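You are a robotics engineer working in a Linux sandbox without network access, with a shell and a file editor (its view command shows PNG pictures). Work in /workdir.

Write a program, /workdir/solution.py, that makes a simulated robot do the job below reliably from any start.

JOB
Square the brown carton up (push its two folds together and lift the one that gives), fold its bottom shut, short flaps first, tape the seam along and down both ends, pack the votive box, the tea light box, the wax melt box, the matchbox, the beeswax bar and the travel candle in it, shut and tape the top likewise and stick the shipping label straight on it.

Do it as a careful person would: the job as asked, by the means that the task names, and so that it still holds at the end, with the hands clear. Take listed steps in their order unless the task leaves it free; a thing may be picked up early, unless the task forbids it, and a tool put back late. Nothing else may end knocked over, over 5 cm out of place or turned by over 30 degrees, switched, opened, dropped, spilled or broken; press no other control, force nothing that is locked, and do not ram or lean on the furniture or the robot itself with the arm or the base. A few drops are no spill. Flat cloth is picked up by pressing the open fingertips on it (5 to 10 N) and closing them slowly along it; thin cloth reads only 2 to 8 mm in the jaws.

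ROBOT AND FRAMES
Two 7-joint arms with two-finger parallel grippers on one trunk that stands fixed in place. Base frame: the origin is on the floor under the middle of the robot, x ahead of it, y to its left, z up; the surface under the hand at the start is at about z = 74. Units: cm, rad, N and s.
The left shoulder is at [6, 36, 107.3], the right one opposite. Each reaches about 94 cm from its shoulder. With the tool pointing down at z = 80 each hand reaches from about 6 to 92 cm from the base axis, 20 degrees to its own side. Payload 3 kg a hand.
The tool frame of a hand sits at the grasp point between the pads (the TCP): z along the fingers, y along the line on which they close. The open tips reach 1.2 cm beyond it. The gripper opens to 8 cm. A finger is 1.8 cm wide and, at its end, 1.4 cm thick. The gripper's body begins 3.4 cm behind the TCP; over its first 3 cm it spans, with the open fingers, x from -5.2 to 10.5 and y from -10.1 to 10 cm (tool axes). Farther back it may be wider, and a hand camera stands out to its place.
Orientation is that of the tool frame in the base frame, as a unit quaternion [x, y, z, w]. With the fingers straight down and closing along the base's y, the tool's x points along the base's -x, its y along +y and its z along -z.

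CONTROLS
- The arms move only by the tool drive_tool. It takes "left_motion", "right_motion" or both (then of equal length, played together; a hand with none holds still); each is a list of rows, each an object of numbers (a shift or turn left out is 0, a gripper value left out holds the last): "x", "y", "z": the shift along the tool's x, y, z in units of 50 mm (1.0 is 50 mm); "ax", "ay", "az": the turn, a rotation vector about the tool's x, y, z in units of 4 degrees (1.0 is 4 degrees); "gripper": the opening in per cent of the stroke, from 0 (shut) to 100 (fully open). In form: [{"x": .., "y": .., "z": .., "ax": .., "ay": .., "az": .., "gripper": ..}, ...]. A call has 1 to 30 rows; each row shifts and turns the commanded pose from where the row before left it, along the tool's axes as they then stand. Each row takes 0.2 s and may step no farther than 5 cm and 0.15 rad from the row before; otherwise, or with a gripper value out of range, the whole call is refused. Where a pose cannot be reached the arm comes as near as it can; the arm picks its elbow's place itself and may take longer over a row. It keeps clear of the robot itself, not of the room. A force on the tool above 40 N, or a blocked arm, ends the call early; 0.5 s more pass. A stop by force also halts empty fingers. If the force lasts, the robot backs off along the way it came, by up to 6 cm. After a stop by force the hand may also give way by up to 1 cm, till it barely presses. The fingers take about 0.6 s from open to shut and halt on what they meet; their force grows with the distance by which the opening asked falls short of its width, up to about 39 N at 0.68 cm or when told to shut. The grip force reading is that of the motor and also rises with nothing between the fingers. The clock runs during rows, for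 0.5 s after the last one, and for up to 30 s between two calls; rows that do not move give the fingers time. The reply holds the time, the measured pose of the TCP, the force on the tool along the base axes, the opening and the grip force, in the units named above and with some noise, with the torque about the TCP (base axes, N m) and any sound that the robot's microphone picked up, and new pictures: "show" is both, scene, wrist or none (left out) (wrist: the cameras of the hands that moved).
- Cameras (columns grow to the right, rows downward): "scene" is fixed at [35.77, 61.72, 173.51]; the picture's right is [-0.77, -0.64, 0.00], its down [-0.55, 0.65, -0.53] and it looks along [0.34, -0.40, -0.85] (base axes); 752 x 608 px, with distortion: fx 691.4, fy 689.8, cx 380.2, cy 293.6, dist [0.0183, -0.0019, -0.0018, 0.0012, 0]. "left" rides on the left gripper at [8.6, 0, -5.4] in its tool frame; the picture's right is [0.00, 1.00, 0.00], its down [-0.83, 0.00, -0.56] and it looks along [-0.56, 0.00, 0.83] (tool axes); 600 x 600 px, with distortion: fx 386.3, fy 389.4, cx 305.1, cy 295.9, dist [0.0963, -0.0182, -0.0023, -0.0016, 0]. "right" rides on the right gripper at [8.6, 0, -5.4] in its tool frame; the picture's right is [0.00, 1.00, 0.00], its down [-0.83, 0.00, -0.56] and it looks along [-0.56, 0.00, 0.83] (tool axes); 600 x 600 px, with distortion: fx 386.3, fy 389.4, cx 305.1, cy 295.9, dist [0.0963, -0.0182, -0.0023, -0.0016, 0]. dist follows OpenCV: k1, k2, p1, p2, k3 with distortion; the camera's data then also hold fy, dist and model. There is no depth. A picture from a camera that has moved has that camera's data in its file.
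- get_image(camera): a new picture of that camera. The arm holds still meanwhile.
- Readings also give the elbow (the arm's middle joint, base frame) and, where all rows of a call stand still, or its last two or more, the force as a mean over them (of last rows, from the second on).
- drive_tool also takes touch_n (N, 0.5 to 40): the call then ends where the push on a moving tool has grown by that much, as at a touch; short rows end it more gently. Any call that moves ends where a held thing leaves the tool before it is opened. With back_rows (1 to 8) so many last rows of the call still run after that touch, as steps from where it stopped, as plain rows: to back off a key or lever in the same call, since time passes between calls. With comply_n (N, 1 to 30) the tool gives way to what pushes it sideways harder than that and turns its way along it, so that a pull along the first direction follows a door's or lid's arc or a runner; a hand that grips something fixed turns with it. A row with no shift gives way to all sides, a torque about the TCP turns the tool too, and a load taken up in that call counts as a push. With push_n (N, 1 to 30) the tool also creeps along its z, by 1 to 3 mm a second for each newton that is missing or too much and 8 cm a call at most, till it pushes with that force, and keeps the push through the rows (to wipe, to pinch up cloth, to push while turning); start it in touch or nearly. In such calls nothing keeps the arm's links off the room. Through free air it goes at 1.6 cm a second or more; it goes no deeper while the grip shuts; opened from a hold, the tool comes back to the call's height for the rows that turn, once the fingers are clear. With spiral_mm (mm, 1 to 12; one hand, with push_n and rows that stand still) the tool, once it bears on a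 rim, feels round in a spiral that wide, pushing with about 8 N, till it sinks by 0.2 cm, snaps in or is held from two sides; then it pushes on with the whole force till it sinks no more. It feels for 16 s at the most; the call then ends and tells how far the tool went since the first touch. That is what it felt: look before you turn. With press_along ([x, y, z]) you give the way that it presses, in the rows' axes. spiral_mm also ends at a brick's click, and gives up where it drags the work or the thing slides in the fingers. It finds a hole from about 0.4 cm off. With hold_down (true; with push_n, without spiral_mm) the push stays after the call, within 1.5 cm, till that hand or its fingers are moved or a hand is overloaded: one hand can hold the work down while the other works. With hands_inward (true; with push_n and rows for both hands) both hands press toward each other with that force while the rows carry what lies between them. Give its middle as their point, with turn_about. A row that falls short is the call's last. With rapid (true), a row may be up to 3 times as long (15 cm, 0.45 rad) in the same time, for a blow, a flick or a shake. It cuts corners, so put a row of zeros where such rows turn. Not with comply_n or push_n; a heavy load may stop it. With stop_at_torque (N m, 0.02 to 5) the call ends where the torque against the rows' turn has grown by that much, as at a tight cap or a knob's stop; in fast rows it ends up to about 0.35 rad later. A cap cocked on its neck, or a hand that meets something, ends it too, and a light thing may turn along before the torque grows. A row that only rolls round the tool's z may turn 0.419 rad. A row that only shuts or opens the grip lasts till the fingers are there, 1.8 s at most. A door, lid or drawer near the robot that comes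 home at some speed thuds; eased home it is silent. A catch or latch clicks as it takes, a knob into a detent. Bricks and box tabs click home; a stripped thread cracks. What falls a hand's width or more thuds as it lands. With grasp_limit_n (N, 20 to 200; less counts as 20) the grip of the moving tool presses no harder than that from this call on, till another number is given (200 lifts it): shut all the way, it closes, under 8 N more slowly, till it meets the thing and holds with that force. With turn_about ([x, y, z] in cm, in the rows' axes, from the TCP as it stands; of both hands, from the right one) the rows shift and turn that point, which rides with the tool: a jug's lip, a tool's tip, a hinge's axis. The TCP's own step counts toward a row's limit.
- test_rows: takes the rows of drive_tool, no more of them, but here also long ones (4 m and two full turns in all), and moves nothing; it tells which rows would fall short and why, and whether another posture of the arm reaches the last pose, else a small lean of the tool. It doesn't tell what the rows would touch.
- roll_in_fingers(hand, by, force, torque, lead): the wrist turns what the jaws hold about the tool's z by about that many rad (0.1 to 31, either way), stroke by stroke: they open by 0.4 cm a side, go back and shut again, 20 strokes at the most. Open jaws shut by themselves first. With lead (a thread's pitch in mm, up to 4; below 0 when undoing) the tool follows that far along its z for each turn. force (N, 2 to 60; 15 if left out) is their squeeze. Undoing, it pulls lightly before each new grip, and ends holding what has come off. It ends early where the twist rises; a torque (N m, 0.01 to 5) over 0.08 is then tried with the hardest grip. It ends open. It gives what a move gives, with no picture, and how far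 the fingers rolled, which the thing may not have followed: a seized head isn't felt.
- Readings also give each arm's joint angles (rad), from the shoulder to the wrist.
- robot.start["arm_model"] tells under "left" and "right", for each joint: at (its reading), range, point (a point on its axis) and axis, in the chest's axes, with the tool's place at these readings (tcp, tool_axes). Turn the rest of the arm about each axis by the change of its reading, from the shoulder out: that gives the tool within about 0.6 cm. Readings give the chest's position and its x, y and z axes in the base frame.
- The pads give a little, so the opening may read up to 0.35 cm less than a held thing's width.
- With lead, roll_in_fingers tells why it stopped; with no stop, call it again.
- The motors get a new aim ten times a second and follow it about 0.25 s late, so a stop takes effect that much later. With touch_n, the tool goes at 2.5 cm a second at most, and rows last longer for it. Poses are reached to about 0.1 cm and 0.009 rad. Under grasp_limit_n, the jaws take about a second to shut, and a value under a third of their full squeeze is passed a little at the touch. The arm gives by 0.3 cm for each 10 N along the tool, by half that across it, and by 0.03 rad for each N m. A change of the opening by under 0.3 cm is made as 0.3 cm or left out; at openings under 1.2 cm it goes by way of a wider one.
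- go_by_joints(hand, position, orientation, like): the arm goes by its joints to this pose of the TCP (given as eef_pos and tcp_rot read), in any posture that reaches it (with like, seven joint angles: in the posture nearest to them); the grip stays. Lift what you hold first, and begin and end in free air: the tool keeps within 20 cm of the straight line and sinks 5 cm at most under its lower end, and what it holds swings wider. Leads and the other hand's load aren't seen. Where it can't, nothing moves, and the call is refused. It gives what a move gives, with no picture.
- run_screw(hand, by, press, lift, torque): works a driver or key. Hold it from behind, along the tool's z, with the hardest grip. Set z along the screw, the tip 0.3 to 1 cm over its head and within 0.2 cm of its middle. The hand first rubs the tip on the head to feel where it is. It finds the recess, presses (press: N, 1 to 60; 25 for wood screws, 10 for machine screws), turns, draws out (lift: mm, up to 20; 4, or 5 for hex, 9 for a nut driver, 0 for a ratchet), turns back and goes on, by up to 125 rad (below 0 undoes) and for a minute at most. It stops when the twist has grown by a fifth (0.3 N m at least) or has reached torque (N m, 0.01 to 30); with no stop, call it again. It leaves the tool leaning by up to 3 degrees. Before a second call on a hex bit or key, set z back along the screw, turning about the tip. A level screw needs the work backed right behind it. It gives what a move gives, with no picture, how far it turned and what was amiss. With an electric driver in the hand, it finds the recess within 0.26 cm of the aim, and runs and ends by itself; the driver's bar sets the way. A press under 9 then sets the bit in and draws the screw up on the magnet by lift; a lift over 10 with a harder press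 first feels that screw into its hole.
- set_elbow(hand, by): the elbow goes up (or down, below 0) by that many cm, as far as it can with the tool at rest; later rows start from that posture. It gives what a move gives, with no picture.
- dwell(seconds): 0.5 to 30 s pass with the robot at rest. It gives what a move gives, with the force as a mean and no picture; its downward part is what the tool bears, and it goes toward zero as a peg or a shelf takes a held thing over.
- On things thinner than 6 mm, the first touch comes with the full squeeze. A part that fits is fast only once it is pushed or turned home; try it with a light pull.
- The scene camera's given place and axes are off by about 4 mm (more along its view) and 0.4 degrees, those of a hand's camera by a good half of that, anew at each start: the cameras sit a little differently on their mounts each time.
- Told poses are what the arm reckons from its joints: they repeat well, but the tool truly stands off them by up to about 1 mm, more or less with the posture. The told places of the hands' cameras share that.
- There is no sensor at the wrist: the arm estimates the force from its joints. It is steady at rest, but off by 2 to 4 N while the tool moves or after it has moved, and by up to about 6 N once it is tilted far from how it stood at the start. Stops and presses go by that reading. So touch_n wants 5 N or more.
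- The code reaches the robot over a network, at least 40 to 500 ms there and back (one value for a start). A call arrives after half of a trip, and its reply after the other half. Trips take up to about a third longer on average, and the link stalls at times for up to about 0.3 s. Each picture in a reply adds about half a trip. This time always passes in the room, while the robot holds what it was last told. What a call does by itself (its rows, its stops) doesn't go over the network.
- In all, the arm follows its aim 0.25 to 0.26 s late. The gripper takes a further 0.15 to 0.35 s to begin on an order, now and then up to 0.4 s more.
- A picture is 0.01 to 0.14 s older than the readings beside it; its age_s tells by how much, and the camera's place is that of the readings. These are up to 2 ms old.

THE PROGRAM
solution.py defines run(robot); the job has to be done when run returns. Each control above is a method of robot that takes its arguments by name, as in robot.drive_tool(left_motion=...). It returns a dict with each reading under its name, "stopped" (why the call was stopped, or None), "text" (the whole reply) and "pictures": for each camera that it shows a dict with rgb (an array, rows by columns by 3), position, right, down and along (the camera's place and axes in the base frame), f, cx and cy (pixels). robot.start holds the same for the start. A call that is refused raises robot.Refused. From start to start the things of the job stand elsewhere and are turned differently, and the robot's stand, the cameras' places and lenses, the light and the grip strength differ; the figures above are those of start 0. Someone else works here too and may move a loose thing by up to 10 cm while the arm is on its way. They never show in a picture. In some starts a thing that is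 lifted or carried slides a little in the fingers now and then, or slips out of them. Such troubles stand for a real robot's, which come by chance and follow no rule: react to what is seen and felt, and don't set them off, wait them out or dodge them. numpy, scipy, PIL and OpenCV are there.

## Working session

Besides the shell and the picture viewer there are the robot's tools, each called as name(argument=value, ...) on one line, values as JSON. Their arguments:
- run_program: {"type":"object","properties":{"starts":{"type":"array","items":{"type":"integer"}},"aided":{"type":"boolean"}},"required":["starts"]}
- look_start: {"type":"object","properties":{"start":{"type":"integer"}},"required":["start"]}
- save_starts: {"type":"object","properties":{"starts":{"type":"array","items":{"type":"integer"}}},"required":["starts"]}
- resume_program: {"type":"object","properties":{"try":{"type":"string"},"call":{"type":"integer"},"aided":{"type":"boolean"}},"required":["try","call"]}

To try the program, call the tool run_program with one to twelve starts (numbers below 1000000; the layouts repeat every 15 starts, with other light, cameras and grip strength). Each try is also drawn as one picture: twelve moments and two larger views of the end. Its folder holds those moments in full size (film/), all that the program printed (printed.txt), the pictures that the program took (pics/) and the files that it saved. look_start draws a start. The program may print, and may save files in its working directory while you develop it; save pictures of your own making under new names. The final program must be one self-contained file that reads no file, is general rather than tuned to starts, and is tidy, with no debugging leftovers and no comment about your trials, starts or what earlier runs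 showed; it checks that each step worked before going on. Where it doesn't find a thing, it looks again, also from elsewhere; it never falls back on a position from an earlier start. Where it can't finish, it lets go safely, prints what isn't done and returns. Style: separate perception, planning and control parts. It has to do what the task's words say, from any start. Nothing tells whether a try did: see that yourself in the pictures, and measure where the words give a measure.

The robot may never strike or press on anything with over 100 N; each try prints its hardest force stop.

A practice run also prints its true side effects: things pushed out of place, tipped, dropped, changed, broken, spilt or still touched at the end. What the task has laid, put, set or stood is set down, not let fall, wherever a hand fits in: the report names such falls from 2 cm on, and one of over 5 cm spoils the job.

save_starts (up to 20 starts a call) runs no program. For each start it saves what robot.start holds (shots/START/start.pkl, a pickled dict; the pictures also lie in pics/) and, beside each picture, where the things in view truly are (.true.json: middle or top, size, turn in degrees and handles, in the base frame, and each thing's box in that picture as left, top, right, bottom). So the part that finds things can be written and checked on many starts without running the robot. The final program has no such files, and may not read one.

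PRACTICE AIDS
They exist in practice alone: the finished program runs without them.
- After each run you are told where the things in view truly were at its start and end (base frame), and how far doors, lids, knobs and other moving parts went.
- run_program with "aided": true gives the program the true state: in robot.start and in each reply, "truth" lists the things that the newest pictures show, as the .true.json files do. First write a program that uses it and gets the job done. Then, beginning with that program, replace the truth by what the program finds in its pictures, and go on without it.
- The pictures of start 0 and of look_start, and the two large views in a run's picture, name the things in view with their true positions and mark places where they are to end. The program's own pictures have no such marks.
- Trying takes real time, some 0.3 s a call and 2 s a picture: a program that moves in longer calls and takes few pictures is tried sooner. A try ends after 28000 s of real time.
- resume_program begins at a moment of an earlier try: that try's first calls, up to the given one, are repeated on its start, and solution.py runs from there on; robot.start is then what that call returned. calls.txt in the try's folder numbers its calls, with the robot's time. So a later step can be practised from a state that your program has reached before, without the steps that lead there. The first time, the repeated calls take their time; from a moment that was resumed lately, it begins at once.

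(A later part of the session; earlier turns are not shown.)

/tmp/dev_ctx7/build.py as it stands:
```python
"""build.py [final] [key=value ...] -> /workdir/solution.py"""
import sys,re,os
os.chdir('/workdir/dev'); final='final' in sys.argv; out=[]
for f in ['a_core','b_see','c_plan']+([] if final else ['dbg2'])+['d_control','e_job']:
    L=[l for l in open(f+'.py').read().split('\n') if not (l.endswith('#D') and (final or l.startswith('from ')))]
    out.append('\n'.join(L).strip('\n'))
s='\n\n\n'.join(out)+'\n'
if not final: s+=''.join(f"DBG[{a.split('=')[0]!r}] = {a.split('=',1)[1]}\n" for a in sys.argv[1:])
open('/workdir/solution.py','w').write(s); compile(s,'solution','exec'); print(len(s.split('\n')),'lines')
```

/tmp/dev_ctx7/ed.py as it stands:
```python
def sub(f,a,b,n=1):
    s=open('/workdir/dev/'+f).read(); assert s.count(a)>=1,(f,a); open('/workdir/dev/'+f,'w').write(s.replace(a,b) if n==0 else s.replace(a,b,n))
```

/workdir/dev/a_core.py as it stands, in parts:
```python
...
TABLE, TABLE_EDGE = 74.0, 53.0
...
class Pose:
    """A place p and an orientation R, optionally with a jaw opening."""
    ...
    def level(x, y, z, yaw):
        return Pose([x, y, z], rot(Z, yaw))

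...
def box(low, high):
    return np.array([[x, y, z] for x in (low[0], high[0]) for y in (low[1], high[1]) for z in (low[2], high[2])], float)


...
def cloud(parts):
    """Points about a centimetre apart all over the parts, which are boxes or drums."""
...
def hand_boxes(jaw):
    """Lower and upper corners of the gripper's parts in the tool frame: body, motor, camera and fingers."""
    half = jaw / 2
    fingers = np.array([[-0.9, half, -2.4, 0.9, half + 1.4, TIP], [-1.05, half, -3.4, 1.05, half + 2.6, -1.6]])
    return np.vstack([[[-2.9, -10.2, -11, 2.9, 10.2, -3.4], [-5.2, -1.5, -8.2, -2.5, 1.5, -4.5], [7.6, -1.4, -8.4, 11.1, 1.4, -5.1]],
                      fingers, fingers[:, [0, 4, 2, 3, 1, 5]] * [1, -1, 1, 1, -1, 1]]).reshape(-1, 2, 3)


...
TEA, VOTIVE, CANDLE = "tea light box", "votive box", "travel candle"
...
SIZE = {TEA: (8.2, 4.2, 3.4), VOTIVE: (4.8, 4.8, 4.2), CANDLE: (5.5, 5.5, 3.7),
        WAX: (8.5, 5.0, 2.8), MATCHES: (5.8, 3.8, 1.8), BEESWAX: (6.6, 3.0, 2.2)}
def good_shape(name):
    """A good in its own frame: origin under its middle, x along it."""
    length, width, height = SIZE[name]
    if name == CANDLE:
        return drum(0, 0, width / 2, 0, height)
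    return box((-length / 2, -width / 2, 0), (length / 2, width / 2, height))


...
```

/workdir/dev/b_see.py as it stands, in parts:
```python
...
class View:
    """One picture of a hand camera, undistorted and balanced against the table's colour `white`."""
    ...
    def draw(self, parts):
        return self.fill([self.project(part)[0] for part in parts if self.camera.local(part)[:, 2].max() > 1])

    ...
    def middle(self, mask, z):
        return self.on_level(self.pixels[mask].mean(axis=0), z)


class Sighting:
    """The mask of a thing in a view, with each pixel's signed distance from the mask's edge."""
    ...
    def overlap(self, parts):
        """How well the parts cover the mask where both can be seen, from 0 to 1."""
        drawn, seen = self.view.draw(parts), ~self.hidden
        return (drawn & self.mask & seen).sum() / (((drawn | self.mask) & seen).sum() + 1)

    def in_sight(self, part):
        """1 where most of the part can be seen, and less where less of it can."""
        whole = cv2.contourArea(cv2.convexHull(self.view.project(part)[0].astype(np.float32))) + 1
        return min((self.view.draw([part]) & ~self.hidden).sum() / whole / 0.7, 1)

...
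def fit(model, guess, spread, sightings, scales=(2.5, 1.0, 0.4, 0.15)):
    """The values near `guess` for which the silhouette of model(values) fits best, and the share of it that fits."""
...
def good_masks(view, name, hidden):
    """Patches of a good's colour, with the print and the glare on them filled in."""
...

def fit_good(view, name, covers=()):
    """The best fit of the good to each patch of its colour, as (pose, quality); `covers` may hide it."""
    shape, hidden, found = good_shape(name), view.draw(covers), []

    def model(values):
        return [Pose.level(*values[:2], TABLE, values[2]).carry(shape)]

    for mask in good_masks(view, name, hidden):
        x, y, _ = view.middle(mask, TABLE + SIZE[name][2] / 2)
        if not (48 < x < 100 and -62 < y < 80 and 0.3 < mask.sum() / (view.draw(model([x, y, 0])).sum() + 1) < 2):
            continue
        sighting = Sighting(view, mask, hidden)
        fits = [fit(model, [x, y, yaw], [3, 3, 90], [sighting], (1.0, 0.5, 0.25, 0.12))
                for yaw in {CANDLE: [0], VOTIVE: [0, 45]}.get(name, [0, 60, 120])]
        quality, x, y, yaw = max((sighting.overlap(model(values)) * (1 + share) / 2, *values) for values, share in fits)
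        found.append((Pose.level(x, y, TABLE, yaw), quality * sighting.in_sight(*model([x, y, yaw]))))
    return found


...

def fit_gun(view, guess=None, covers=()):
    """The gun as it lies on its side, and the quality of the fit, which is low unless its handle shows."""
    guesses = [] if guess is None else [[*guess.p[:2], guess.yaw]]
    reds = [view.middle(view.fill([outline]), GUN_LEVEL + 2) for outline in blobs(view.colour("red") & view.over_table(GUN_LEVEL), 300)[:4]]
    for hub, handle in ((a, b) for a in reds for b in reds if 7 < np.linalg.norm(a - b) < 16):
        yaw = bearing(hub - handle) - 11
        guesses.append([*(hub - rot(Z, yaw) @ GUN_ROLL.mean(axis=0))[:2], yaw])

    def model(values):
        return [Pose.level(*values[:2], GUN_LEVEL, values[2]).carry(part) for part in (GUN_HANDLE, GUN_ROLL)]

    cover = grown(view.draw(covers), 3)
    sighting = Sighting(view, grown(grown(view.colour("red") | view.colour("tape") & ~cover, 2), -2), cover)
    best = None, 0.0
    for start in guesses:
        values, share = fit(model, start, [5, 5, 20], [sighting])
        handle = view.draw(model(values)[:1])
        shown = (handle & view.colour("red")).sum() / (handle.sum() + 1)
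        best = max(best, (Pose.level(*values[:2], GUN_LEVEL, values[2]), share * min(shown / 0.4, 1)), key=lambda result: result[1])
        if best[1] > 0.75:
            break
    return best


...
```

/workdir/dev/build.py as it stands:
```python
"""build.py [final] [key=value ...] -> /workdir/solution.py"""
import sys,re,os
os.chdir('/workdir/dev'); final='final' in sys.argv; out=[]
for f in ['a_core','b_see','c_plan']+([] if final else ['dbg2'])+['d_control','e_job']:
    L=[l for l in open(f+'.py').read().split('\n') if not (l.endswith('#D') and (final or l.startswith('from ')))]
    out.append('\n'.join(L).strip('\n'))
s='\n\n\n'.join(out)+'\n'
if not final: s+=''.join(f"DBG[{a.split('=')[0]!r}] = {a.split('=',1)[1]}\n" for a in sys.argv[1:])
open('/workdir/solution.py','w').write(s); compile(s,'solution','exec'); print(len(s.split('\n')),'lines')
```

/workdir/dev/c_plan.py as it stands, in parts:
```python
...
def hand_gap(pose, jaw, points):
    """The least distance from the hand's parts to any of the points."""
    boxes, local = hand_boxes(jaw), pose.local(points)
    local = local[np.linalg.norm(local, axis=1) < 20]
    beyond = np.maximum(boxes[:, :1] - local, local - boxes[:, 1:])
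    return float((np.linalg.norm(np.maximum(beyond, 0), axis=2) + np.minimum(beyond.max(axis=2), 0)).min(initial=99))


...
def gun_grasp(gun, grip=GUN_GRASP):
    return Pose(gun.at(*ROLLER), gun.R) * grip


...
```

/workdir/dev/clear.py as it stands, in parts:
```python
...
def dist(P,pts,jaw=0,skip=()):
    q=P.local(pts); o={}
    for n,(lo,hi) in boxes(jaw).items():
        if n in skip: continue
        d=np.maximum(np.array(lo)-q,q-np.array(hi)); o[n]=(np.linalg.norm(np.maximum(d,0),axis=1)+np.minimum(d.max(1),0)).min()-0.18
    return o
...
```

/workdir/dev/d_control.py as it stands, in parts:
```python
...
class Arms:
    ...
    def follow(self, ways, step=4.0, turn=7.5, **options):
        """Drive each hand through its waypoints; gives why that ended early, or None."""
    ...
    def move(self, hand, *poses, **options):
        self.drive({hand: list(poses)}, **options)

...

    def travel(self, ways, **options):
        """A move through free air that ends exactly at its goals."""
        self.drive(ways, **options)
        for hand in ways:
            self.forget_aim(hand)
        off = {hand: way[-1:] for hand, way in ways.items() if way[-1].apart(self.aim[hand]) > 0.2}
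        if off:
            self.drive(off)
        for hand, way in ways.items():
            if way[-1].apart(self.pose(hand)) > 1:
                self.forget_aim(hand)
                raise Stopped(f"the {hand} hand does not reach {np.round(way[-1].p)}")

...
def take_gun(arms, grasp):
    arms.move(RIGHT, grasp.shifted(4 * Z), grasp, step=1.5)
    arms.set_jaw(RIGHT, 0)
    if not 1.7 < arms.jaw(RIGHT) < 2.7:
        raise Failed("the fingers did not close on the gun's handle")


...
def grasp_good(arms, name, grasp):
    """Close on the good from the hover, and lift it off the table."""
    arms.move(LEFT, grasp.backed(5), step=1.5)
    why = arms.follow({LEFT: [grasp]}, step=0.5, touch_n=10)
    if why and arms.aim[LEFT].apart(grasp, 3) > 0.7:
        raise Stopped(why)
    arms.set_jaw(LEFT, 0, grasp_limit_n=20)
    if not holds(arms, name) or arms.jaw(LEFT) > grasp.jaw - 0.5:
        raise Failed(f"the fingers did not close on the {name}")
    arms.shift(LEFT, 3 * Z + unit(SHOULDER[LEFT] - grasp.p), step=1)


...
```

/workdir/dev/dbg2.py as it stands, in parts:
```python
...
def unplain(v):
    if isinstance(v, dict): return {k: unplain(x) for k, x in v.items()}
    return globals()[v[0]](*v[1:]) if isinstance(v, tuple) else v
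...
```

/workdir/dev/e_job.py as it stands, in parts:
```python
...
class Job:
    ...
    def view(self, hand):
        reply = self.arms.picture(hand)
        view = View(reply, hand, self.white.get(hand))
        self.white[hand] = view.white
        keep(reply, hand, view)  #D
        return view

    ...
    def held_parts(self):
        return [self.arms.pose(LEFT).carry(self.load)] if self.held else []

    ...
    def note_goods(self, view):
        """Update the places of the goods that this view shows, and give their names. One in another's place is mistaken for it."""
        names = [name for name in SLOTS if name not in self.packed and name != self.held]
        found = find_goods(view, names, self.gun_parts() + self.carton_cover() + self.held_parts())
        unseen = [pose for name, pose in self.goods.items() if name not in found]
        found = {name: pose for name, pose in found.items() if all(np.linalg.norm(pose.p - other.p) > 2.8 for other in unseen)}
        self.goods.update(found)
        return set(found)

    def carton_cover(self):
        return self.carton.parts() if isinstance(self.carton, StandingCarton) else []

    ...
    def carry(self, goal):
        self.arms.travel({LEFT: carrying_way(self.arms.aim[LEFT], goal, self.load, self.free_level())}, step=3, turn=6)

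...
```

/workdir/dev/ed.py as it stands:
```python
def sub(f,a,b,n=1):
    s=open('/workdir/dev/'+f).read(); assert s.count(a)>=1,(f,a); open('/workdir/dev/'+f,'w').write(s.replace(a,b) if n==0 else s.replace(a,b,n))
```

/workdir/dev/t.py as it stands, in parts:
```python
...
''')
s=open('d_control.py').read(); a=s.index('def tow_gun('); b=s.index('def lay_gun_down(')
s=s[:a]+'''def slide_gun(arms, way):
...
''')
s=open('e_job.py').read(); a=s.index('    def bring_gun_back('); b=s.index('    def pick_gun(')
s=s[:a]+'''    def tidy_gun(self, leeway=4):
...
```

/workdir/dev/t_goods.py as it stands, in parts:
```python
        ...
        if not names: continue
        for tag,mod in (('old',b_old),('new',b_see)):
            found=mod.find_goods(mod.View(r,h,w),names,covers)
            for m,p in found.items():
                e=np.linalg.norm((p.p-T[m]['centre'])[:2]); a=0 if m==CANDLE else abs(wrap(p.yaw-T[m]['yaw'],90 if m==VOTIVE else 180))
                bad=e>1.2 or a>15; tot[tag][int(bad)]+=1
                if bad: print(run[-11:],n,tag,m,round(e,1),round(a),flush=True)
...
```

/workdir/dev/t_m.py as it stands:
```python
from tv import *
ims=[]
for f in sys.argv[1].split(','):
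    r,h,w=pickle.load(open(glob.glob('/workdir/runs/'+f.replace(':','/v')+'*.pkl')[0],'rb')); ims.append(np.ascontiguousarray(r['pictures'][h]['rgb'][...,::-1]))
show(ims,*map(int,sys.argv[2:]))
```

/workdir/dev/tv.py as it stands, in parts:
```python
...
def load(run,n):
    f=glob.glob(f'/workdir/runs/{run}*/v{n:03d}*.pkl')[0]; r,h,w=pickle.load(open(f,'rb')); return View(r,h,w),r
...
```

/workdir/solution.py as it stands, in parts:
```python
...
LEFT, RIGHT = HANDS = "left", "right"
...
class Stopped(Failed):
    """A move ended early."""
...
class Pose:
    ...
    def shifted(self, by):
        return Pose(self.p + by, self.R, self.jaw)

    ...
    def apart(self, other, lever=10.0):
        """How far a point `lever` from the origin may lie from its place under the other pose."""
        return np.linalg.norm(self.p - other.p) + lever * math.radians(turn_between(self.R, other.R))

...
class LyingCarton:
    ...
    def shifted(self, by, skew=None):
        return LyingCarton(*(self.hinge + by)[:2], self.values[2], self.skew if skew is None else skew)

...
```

View /workdir/dev/m.png

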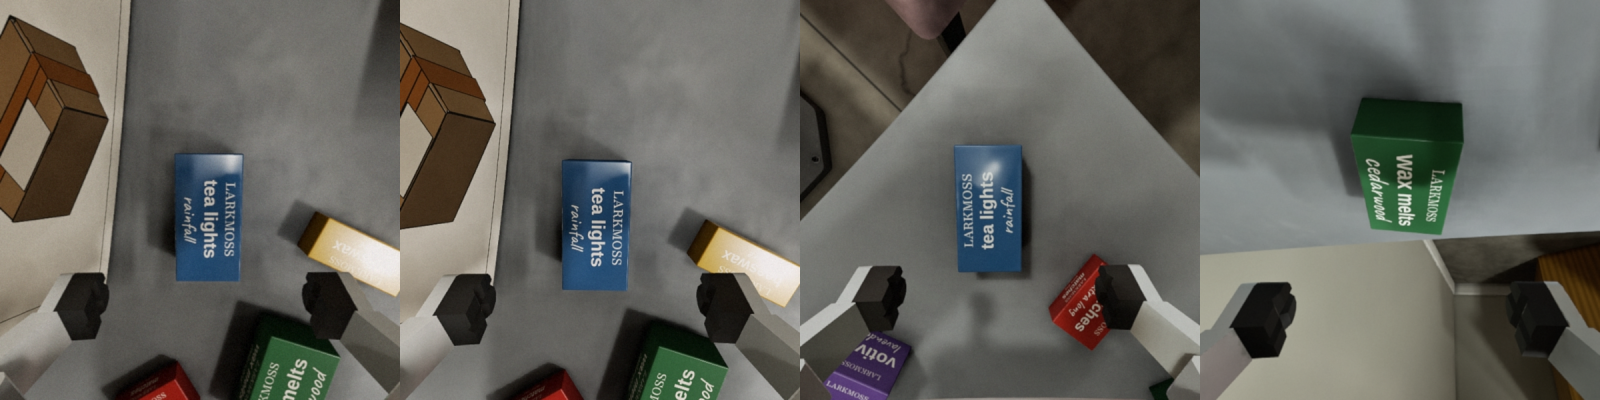

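```bash
cd /workdir/dev; cat > p_.py <<'E'
from ed import sub
s=open('b_see.py').read(); a=s.index('def fit_good('); b=s.index('def fit_gun(')
s=s[:a]+'''def fit_good(view, name, covers, known=None):
    """The best fit of the good to each patch of its colour, as (pose, quality); `covers` may hide it.

    A patch that is cut off fits in several ways, so the way that the good is `known` to stand is tried first.
    """
    shape, hidden, found = good_shape(name), view.draw(covers), []

    def model(values):
        return [Pose.level(*values[:2], TABLE, values[2]).carry(shape)]

    for mask in good_masks(view, name, hidden):
        x, y, _ = view.middle(mask, TABLE + SIZE[name][2] / 2)
        if not (48 < x < 100 and -62 < y < 80 and 0.3 < mask.sum() / (view.draw(model([x, y, 0])).sum() + 1) < 2):
            continue
        guesses = [[x, y, yaw] for yaw in {CANDLE: [0], VOTIVE: [0, 45]}.get(name, [0, 60, 120])]
        if known and math.dist(known.p[:2], (x, y)) < 4:
            guesses.insert(0, [*known.p[:2], known.yaw])
        sighting, fits = Sighting(view, mask, hidden), []
        for guess in guesses:
            values, share = fit(model, guess, [3, 3, 90], [sighting], (1.0, 0.5, 0.25, 0.12))
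            fits.append((sighting.overlap(model(values)) * (1 + share) / 2, *values))
            if known and fits[0][0] > 0.8 and len(guesses[0]) and guesses[0][:2] != [x, y]:
                break
        quality, x, y, yaw = max(fits)
        found.append((Pose.level(x, y, TABLE, yaw), quality * sighting.in_sight(*model([x, y, yaw]))))
    return found


def find_goods(view, names, covers, known):
    """The goods that stand on the table in this view. Two of them share a colour, so each patch goes to the better fit."""
    places = [(quality, name, pose) for name in names for pose, quality in fit_good(view, name, covers, known.get(name)) if quality > 0.62]
    found = {}
    for _, name, pose in sorted(places, key=lambda place: -place[0]):
        if name not in found and all(np.linalg.norm(pose.p - other.p) > 2.8 for other in found.values()):
            found[name] = pose
    return found


'''+s[b:]
open('b_see.py','w').write(s)
sub('b_see.py','''        guesses = [[x, y, yaw] for yaw in {CANDLE: [0], VOTIVE: [0, 45]}.get(name, [0, 60, 120])]
        if known and math.dist(known.p[:2], (x, y)) < 4:
            guesses.insert(0, [*known.p[:2], known.yaw])
        sighting, fits = Sighting(view, mask, hidden), []
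        for guess in guesses:
            values, share = fit(model, guess, [3, 3, 90], [sighting], (1.0, 0.5, 0.25, 0.12))
            fits.append((sighting.overlap(model(values)) * (1 + share) / 2, *values))
            if known and fits[0][0] > 0.8 and len(guesses[0]) and guesses[0][:2] != [x, y]:
                break
        quality, x, y, yaw = max(fits)
''','''        sighting = Sighting(view, mask, hidden)
        fits = [rated(sighting, *known.p[:2], known.yaw)] if known and math.dist(known.p[:2], (x, y)) < 4 else []
        if not fits or fits[0][0] < 0.8:
            fits += [rated(sighting, x, y, yaw) for yaw in {CANDLE: [0], VOTIVE: [0, 45]}.get(name, [0, 60, 120])]
        quality, x, y, yaw = max(fits)
''')
sub('b_see.py','''    for mask in good_masks(view, name, hidden):
        x, y, _ = view.middle(mask, TABLE''','''    def rated(sighting, *guess):
        values, share = fit(model, guess, [3, 3, 90], [sighting], (1.0, 0.5, 0.25, 0.12))
        return sighting.overlap(model(values)) * (1 + share) / 2, *values

    for mask in good_masks(view, name, hidden):
        x, y, _ = view.middle(mask, TABLE''')
sub('e_job.py','self.carton_cover() + self.held_parts())\n        unseen','self.carton_cover() + self.held_parts(), self.goods)\n        unseen')
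s=open('t_goods.py').read()
s=s.replace("found=mod.find_goods(mod.View(r,h,w),names,covers)","known={m:Pose.level(*(np.array(T[m]['centre'][:2])+np.random.normal(0,0.25,2)),74,T[m]['yaw']+np.random.normal(0,2)) for m in names}\n            found=mod.find_goods(mod.View(r,h,w),names,covers,known)").replace("(('old',b_old),('new',b_see))","(('new',b_see),)")
s=s.replace("bad=e>1.2 or a>15","bad=e>0.7 or a>7")
open('t_goods.py','w').write(s)
E
./rp p_.py; (timeout 560 ./rp t_goods.py 0 > /tmp/g0 2>&1 &) ; timeout 560 ./rp t_goods.py 1 > /tmp/g1 2>&1; sleep 15; cat /tmp/g0 /tmp/g1; grep -o 'tea e[^;]*;' ../runs/095_start41/log.txt; grep -n -E '^(23[6-9]|24[0-4])' ../runs/095_start41/calls.txt | cut -c1-150
```

```text
095_start47 243 new wax melt box 0.5 9
095_start47 292 new beeswax bar 0.4 7
095_start49 384 new beeswax bar 0.7 0
095_start51 335 new matchbox 1.0 4
096_start55 365 new beeswax bar 1.4 3
{'old': [0, 0, 0], 'new': [174, 5, 177]}
095_start41 241 new tea light box 3.0 2
095_start52 333 new beeswax bar 0.9 4
096_start56 317 new matchbox 0.4 9
096_start56 355 new beeswax bar 1.0 0
096_start64 339 new wax melt box 0.8 1
096_start64 339 new beeswax bar 1.3 3
{'old': [0, 0, 0], 'new': [154, 6, 192]}
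tea e2.2,1.9,-2;
236:236 437.6 s get_image
237:237 439.5 s go_by_joints
238:238 441.8 s go_by_joints
239:239 441.9 s get_image
240:240 445.8 s drive_tool
241:241 445.9 s get_image
242:242 447.4 s drive_tool
243:243 449.9 s drive_tool
244:244 450.9 s drive_tool
```

```bash
cd /workdir/dev; cat > t59.py <<'E'
import pickle,glob
from c_plan import *
from b_see import *
from dbg2 import unplain
for run in sorted(glob.glob('/workdir/runs/09[56]_start*')):
    f=sorted(glob.glob(run+'/state*.pkl'),key=lambda f:int(f.split('state')[1][:-4]))[1]
    S=unplain(pickle.load(open(f,'rb')))
    g=gun_grasp(S['gun']); fe=S['feeder']
    body=g.carry(box(*hand_boxes(6)[0]))
    print(run[-7:],int(run[-2:])%15,'gun',S['gun'].p[:2].round(1),round(S['gun'].yaw),'gap',round(hand_gap(g,6,cloud([fe])),1),'bodyz',body[:,2].min().round(1),'feeder',fe.mean(0)[:2].round(1))
for f in sorted(glob.glob('/workdir/runs/096_start59/v*r.pkl')):
    r,h,w=pickle.load(open(f,'rb')); T=r['truth']; T={t['name']:t for t in (T['things'] if isinstance(T,dict) else T)}
    o=[(n[:8],np.round(t['centre'],1).tolist(),round(t['yaw'])) for n,t in T.items() if 'gun' in n and 'red' in n or 'feeder' in n or 'label' in n]
    if o and (int(f[-8:-5])<10 or 530<int(f[-8:-5])<556): print(f[-8:-4],o)
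E
./rp t59.py; ls ../runs/096_start59/v5[45]*; ./rp t_m.py 096_start59:005,096_start59:543 2 500
```

```text
start40 10 gun [ 73.7 -19.4] 10 gap 0.8 bodyz 81.6 feeder [ 79.8 -34.2]
start41 11 gun [ 73.4 -24.3] 10 gap 0.8 bodyz 81.6 feeder [ 79.4 -39.2]
start43 13 gun [ 78.3 -17.9] 7 gap 2.1 bodyz 81.6 feeder [ 71.4 -38.8]
start44 14 gun [ 73.5 -29.2] 4 gap 0.8 bodyz 81.6 feeder [ 72.1 -45. ]
start45 0 gun [ 80.8 -19.4] -4 gap 2.7 bodyz 81.6 feeder [ 87.7 -36.7]
start46 1 gun [ 74.1 -19.3] 11 gap 0.8 bodyz 81.6 feeder [ 80.3 -34.4]
start47 2 gun [ 73.8 -17.5] 15 gap 0.9 bodyz 81.6 feeder [ 78.8 -36.2]
start48 3 gun [ 80.6 -26.5] 11 gap 0.8 bodyz 81.6 feeder [ 74.6 -45.3]
start49 4 gun [ 74.2 -29.5] 0 gap 4.9 bodyz 81.6 feeder [ 82.8 -47.9]
start50 5 gun [ 73.8 -19.2] 11 gap 0.8 bodyz 81.6 feeder [ 80.  -34.2]
start51 6 gun [72.4 -7.5] 13 gap 99.0 bodyz 81.6 feeder [ 93.7 -25. ]
start52 7 gun [ 73.1 -29.8] 4 gap 2.8 bodyz 81.6 feeder [ 79.3 -47.7]
start53 8 gun [ 80.3 -27.4] 16 gap 0.8 bodyz 81.6 feeder [ 79.2 -46.4]
start54 9 gun [ 74.4 -29.2] 10 gap 0.8 bodyz 81.6 feeder [ 80.6 -44.2]
start55 10 gun [ 73.8 -18.8] 11 gap 0.8 bodyz 81.6 feeder [ 80.  -33.8]
start56 11 gun [ 73.8 -24. ] 10 gap 0.8 bodyz 81.6 feeder [ 79.9 -38.9]
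start57 12 gun [ 74.3 -29.3] 10 gap 0.8 bodyz 81.6 feeder [ 80.3 -44.2]
start58 13 gun [ 78.6 -17.6] 7 gap 1.9 bodyz 81.6 feeder [ 71.7 -38.3]
start59 14 gun [ 73.6 -29.1] 4 gap 0.8 bodyz 81.6 feeder [ 72.1 -45. ]
start60 0 gun [ 80.4 -19.6] -4 gap 2.6 bodyz 81.6 feeder [ 87.2 -36.5]
start61 1 gun [ 73.6 -19.1] 11 gap 0.8 bodyz 81.6 feeder [ 79.6 -33.9]
start62 2 gun [ 74.1 -16.7] 15 gap 0.9 bodyz 81.6 feeder [ 79.2 -35.4]
start63 3 gun [ 80.8 -26.2] 10 gap 0.8 bodyz 81.6 feeder [ 74.7 -44.7]
start64 4 gun [ 74.1 -29.4] 0 gap 4.7 bodyz 81.6 feeder [ 82.6 -47.4]
002r [('shipping', [69.6, -45.0, 81.5], -87), ('red tape', [73.7, -29.1, 76.9], 4), ('label fe', [72.2, -44.9, 77.7], -87)]
004r [('shipping', [69.6, -45.0, 81.5], -87), ('red tape', [73.7, -29.1, 76.9], 4), ('label fe', [72.2, -44.9, 77.7], -87)]
538r [('shipping', [69.6, -45.0, 81.5], -87)]
540r [('shipping', [69.6, -45.0, 81.5], -87)]
543r [('shipping', [69.6, -45.0, 81.5], -87)]
549r [('shipping', [69.6, -45.0, 81.5], -87)]
551r [('shipping', [69.6, -45.0, 81.5], -87)]
554r [('shipping', [69.6, -45.0, 81.5], -87), ('red tape', [73.4, -28.8, 76.9], 5)]
../runs/096_start59/v540r.pkl
../runs/096_start59/v543r.pkl
../runs/096_start59/v549r.pkl
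../runs/096_start59/v551r.pkl
../runs/096_start59/v554r.pkl
../runs/096_start59/v559r.pklTraceback (most recent call last):
  File "/workdir/dev/t_m.py", line 4, in <module>
    r,h,w=pickle.load(open(glob.glob('/workdir/runs/'+f.replace(':','/v')+'*.pkl')[0],'rb')); ims.append(np.ascontiguousarray(r['pictures'][h]['rgb'][...,::-1]))
                           ~~~~~~~~~~~~~~~~~~~~~~~~~~~~~~~~~~~~~~~~~~~~~~~~~~~~~~~^^^
IndexError: list index out of range
```

View /workdir/dev/m.png

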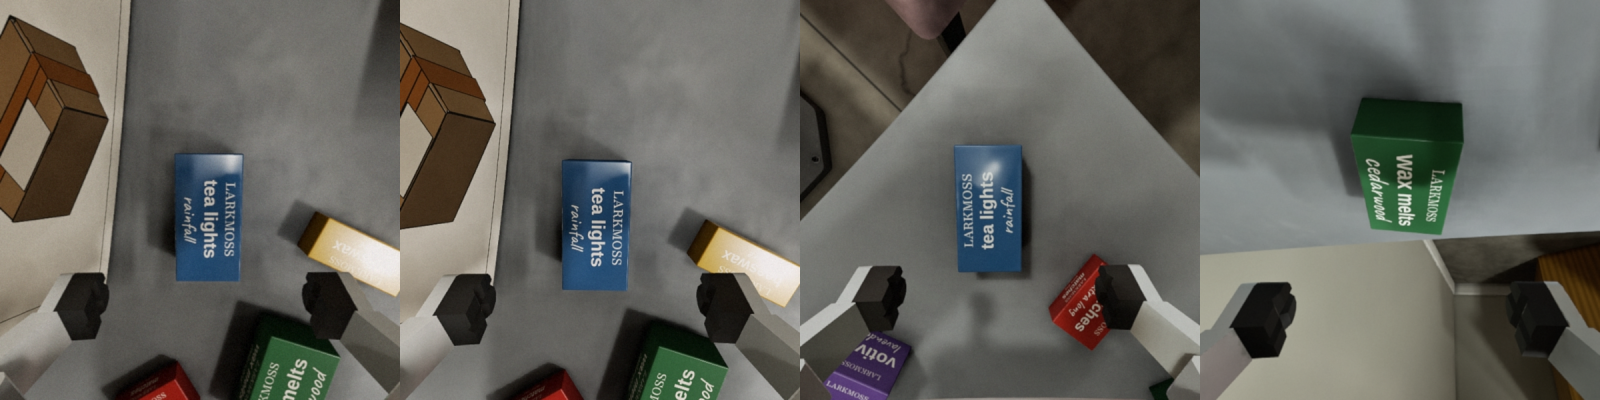

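```bash
cd /workdir/dev; cat > p_.py <<'E'
from ed import sub
sub('d_control.py','''    def travel(self, ways, **options):''','''    def ease(self, hand, pose, slack):
        """Go gently to a pose. A touch on the way is a failure, unless the hand is within `slack` of it by then."""
        why = self.follow({hand: [pose]}, step=0.5, touch_n=10)
        if why and self.aim[hand].apart(pose, 3) > slack:
            raise Stopped(why)

    def travel(self, ways, **options):''')
sub('d_control.py','''    why = arms.follow({LEFT: [grasp]}, step=0.5, touch_n=10)
    if why and arms.aim[LEFT].apart(grasp, 3) > 0.7:
        raise Stopped(why)
''','''    arms.ease(LEFT, grasp, 0.7)
''')
sub('d_control.py','''    arms.move(RIGHT, grasp.shifted(4 * Z), grasp, step=1.5)
''','''    arms.move(RIGHT, grasp.shifted(4 * Z), grasp.shifted(2 * Z), step=1.5)
    arms.ease(RIGHT, grasp, 0.35)
''')
E
./rp p_.py; python build.py; timeout 300 ./rp mock.py 3 | tail -5; python build.py final; cat > unused.py <<'E'
import ast,re,collections
s=open('/workdir/solution.py').read(); t=ast.parse(s)
words=collections.Counter(re.findall(r'[A-Za-z_]\w*',s))
for n in ast.walk(t):
    if isinstance(n,(ast.FunctionDef,ast.ClassDef)) and words[n.name]<2 and not n.name.startswith('__'): print('def',n.name)
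    if isinstance(n,ast.Attribute) and isinstance(n.ctx,ast.Store) and words[n.attr]<2: print('attr',n.attr)
    if isinstance(n,ast.FunctionDef):
        st={x.id for x in ast.walk(n) if isinstance(x,ast.Name) and isinstance(x.ctx,ast.Store)}|{a.arg for a in n.args.args}
        ld={x.id for x in ast.walk(n) if isinstance(x,ast.Name) and isinstance(x.ctx,ast.Load)}
        for v in st-ld-{'_','self'}: print('local',n.name,v)
for n in t.body:
    if isinstance(n,(ast.Assign,ast.Import,ast.ImportFrom)):
        for v in ([x.id for x in ast.walk(n) if isinstance(x,ast.Name) and isinstance(x.ctx,ast.Store)] if isinstance(n,ast.Assign) else [a.asname or a.name for a in n.names]):
            if words[v]<2: print('global',v)
import builtins
defined={x.id for x in ast.walk(t) if isinstance(x,ast.Name) and isinstance(x.ctx,ast.Store)}|{x.name for x in ast.walk(t) if isinstance(x,(ast.FunctionDef,ast.ClassDef,ast.ExceptHandler))}|{x.arg for x in ast.walk(t) if isinstance(x,ast.arg)}|{x.asname or x.name for x in ast.walk(t) if isinstance(x,ast.alias)}|set(dir(builtins))
print('undefined',{x.id for x in ast.walk(t) if isinstance(x,ast.Name)}-defined)
print('longest',max(map(len,s.split('\n'))),sum(len(l)>140 for l in s.split('\n')), 'open(' in s, 'truth' in s)
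E
python unused.py
```

```text
2319 lines
The carton is packed, taped and labelled.
540 calls 1054 s
2201 lines
def run
undefined set()
longest 161 9 False False
```

run_program(starts=[65,66,67,68,69,70,71,72,73,74,75,76], aided=false)

```text
start 65: the program ran to its end; ended at 1064 s after 539 calls; force stops 0; side effects: none; picture: runs/097_start65/film.png
truly, at the start (base frame, cm): brown carton middle [73.0, 18.0, 74.2], turned -90.0 degrees; votive box middle [61.6, 35.3, 76.1], turned 82.0 degrees; brown carton inside top [68.5, 18.0, 82.3], turned -90.0 degrees; tea light box middle [67.4, 52.5, 75.7], turned 165.0 degrees; wax melt box middle [83.0, 57.3, 75.4], turned -156.0 degrees; matchbox middle [76.6, 33.6, 74.9], turned -75.0 degrees; beeswax bar middle [91.4, 19.4, 75.1], turned -45.0 degrees; travel candle middle [56.2, 49.1, 75.8], turned -73.0 degrees; brown carton back bottom flap middle [63.9, 2.0, 75.1], turned to 0.0 degrees (shut 90.0, open 0.0); brown carton back wall middle [73.0, 2.0, 75.1], turned to 178.0 degrees (shut 90.0, open 0.0); red tape gun middle [73.9, -19.1, 76.9], turned 10.0 degrees; brown carton back top flap middle [82.1, 2.0, 75.1], turned to 0.0 degrees (shut 90.0, open 0.0); brown carton front bottom flap middle [63.9, 18.0, 74.2], turned to 0.0 degrees (shut 90.0, open 0.0); brown carton left bottom flap middle [64.3, 21.0, 74.8], turned to 0.0 degrees (shut 90.0, open 0.0); brown carton left wall middle [73.0, 21.0, 74.8], turned to 2.0 degrees (shut 90.0, open 0.0); brown carton front top flap middle [82.1, 18.0, 74.2], turned to 0.0 degrees (shut 90.0, open 0.0)
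truly, at the end (base frame, cm): brown carton middle [63.9, 15.7, 79.2], turned -2.0 degrees; shipping label middle [64.0, 4.0, 84.5], turned -92.0 degrees; brown carton left top flap middle [56.8, 7.9, 83.9], turned to 90.0 degrees (shut 90.0, open 0.0); brown carton front top flap middle [63.7, 11.6, 84.3], turned to 90.3 degrees (shut 90.0, open 0.0); brown carton left wall middle [52.7, 7.8, 79.2], turned to 87.7 degrees (shut 90.0, open 0.0); brown carton back top flap middle [64.1, 3.4, 84.3], turned to 90.1 degrees (shut 90.0, open 0.0); brown carton right top flap middle [71.0, 7.2, 83.9], turned to 90.0 degrees (shut 90.0, open 0.0); brown carton front bottom flap middle [63.7, 11.6, 74.2], turned to 90.0 degrees (shut 90.0, open 0.0); brown carton back wall middle [64.0, -0.7, 79.2], turned to 92.3 degrees (shut 90.0, open 0.0); brown carton right wall middle [75.1, 7.2, 79.2], turned to 87.7 degrees (shut 90.0, open 0.0); brown carton back bottom flap middle [64.1, 3.4, 74.2], turned to 90.0 degrees (shut 90.0, open 0.0)
truly, parts that move: brown carton back bottom flap turns from 90 (shut) to 0 (open) degrees: 0 at the start, -2.5 to 90.3 on the way, 90 at the end; brown carton back wall turns from 90 (shut) to 0 (open) degrees: 178 at the start, 45 to 178 on the way, 92.3 at the end; brown carton back top flap turns from 90 (shut) to 0 (open) degrees: 0 at the start, -90.7 to 90.3 on the way, 90.1 at the end; brown carton front bottom flap turns from 90 (shut) to 0 (open) degrees: 0 at the start, -1.5 to 90.3 on the way, 90 at the end; brown carton left bottom flap turns from 90 (shut) to 0 (open) degrees: 0 at the start, 0 to 122.6 on the way, 89.7 at the end; brown carton left wall turns from 90 (shut) to 0 (open) degrees: 2 at the start, 2 to 109.9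 on the way, 87.7 at the end; brown carton front top flap turns from 90 (shut) to 0 (open) degrees: 0 at the start, -91.1 to 90.3 on the way, 90.3 at the end; brown carton right bottom flap turns from 90 (shut) to 0 (open) degrees: -0 at the start, -0 to 119.8 on the way, 89.8 at the end
The carton is packed, taped and labelled.

start 66: the program ran to its end; ended at 1166 s after 577 calls; force stops 0; side effects: none; picture: runs/097_start66/film.png
truly, at the start (base frame, cm): brown carton middle [63.2, 25.2, 74.2], turned -86.0 degrees; votive box middle [80.9, 41.4, 76.1], turned 28.0 degrees; brown carton inside top [58.8, 24.9, 82.3], turned -86.0 degrees; tea light box middle [86.2, 70.2, 75.7], turned 38.0 degrees; wax melt box middle [65.0, 47.3, 75.4], turned 169.0 degrees; matchbox middle [90.2, 32.1, 74.9], turned 159.0 degrees; beeswax bar middle [88.4, 47.3, 75.1], turned 69.0 degrees; travel candle middle [60.8, 61.8, 75.8], turned -158.0 degrees; shipping label middle [90.8, -24.8, 81.5], turned -96.0 degrees; brown carton back bottom flap middle [55.1, 8.7, 75.1], turned to 0.0 degrees (shut 90.0, open 0.0); brown carton back wall middle [64.2, 9.3, 75.1], turned to 178.0 degrees (shut 90.0, open 0.0); red tape gun middle [72.1, -7.9, 76.9], turned 12.0 degrees; brown carton back top flap middle [73.4, 9.9, 75.1], turned to 0.0 degrees (shut 90.0, open 0.0); brown carton front bottom flap middle [54.1, 24.6, 74.2], turned to 0.0 degrees (shut 90.0, open 0.0); brown carton left bottom flap middle [54.3, 27.7, 74.8], turned to 0.0 degrees (shut 90.0, open 0.0); brown carton left wall middle [63.0, 28.2, 74.8], turned to 2.0 degrees (shut 90.0, open 0.0)
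truly, at the end (base frame, cm): brown carton middle [60.2, 20.4, 79.2], turned -3.0 degrees; shipping label middle [59.5, 8.7, 84.5], turned -92.0 degrees; brown carton left top flap middle [52.8, 12.6, 83.9], turned to 90.0 degrees (shut 90.0, open 0.0); brown carton front top flap middle [60.0, 16.3, 84.3], turned to 90.3 degrees (shut 90.0, open 0.0); brown carton left wall middle [48.7, 12.8, 79.2], turned to 89.0 degrees (shut 90.0, open 0.0); brown carton back top flap middle [59.8, 8.1, 84.3], turned to 90.1 degrees (shut 90.0, open 0.0); brown carton right top flap middle [67.0, 11.7, 83.9], turned to 90.0 degrees (shut 90.0, open 0.0); brown carton front bottom flap middle [60.0, 16.3, 74.2], turned to 90.0 degrees (shut 90.0, open 0.0); brown carton back wall middle [59.6, 4.0, 79.2], turned to 91.0 degrees (shut 90.0, open 0.0); brown carton right wall middle [71.0, 11.6, 79.2], turned to 89.0 degrees (shut 90.0, open 0.0)
truly, parts that move: brown carton back bottom flap turns from 90 (shut) to 0 (open) degrees: 0 at the start, -2.7 to 90.3 on the way, 90 at the end; brown carton back wall turns from 90 (shut) to 0 (open) degrees: 178 at the start, 45 to 178 on the way, 91 at the end; brown carton back top flap turns from 90 (shut) to 0 (open) degrees: 0 at the start, -90.2 to 90.3 on the way, 90.1 at the end; brown carton front bottom flap turns from 90 (shut) to 0 (open) degrees: 0 at the start, -1.5 to 90.3 on the way, 90 at the end; brown carton left bottom flap turns from 90 (shut) to 0 (open) degrees: 0 at the start, 0 to 113.6 on the way, 89.7 at the end; brown carton left wall turns from 90 (shut) to 0 (open) degrees: 2 at the start, 2 to 109.5 on the way, 89 at the end; brown carton left top flap turns from 90 (shut) to 0 (open) degrees: 0 at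 the start, -0.4 to 113.6 on the way, 90 at the end; brown carton front top flap turns from 90 (shut) to 0 (open) degrees: 0 at the start, -89.9 to 90.3 on the way, 90.3 at the end
The carton is packed, taped and labelled.

start 67: the program ran to its end; ended at 1325 s after 613 calls; force stops 0; side effects: none; picture: runs/097_start67/film.png
truly, at the start (base frame, cm): brown carton middle [68.2, 5.9, 74.2], turned -83.0 degrees; votive box middle [71.0, 35.7, 76.1], turned -68.0 degrees; brown carton inside top [63.8, 5.4, 82.3], turned -83.0 degrees; tea light box middle [63.8, 48.0, 75.7], turned 78.0 degrees; wax melt box middle [67.8, 24.4, 75.4], turned 171.0 degrees; matchbox middle [57.9, 35.2, 74.9], turned 123.0 degrees; beeswax bar middle [85.5, 29.7, 75.1], turned -145.0 degrees; travel candle middle [86.0, 17.8, 75.8], turned 178.0 degrees; shipping label middle [77.3, -46.3, 81.5], turned -115.0 degrees; brown carton back bottom flap middle [61.0, -11.0, 75.1], turned to 0.0 degrees (shut 90.0, open 0.0); brown carton back wall middle [70.0, -10.0, 75.1], turned to 178.0 degrees (shut 90.0, open 0.0); red tape gun middle [73.4, -29.6, 76.9], turned 4.0 degrees; brown carton back top flap middle [79.1, -8.9, 75.1], turned to 0.0 degrees (shut 90.0, open 0.0); brown carton front bottom flap middle [59.1, 4.8, 74.2], turned to 0.0 degrees (shut 90.0, open 0.0); brown carton left bottom flap middle [59.2, 7.9, 74.8], turned to 0.0 degrees (shut 90.0, open 0.0); brown carton left wall middle [67.9, 8.9, 74.8], turned to 2.0 degrees (shut 90.0, open 0.0)
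truly, at the end (base frame, cm): brown carton middle [63.1, 16.8, 79.2], turned -1.0 degrees; shipping label middle [63.3, 5.2, 84.5], turned -91.0 degrees; brown carton left top flap middle [56.0, 8.9, 83.9], turned to 90.0 degrees (shut 90.0, open 0.0); brown carton front top flap middle [63.0, 12.7, 84.3], turned to 90.3 degrees (shut 90.0, open 0.0); brown carton left wall middle [52.0, 8.9, 79.2], turned to 88.3 degrees (shut 90.0, open 0.0); brown carton back top flap middle [63.3, 4.5, 84.3], turned to 90.1 degrees (shut 90.0, open 0.0); brown carton right top flap middle [70.3, 8.4, 83.9], turned to 90.0 degrees (shut 90.0, open 0.0); brown carton front bottom flap middle [63.0, 12.7, 74.2], turned to 90.0 degrees (shut 90.0, open 0.0); brown carton back wall middle [63.2, 0.4, 79.2], turned to 91.7 degrees (shut 90.0, open 0.0); brown carton right wall middle [74.3, 8.4, 79.2], turned to 88.3 degrees (shut 90.0, open 0.0); brown carton back bottom flap middle [63.3, 4.5, 74.2], turned to 90.0 degrees (shut 90.0, open 0.0)
truly, parts that move: brown carton back bottom flap turns from 90 (shut) to 0 (open) degrees: 0 at the start, -3.6 to 90.3 on the way, 90 at the end; brown carton back wall turns from 90 (shut) to 0 (open) degrees: 178 at the start, 45 to 178 on the way, 91.7 at the end; brown carton back top flap turns from 90 (shut) to 0 (open) degrees: 0 at the start, -90 to 90.3 on the way, 90.1 at the end; brown carton front bottom flap turns from 90 (shut) to 0 (open) degrees: 0 at the start, -1.5 to 90.3 on the way, 90 at the end; brown carton left bottom flap turns from 90 (shut) to 0 (open) degrees: 0 at the start, 0 to 120.8 on the way, 89.7 at the end; brown carton left wall turns from 90 (shut) to 0 (open) degrees: 2 at the start, 2 to 109.3 on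 the way, 88.3 at the end; brown carton left top flap turns from 90 (shut) to 0 (open) degrees: 0 at the start, 0 to 118.3 on the way, 90 at the end; brown carton right bottom flap turns from 90 (shut) to 0 (open) degrees: -0 at the start, -0 to 119.1 on the way, 89.7 at the end
Trying again: stopped in row 5 (left hand): the held thing left the tool; the commanded pose is now the measured one
The carton is packed, taped and labelled.

start 68: the program ran to its end; ended at 1108 s after 585 calls; force stops 0; side effects: none; picture: runs/097_start68/film.png
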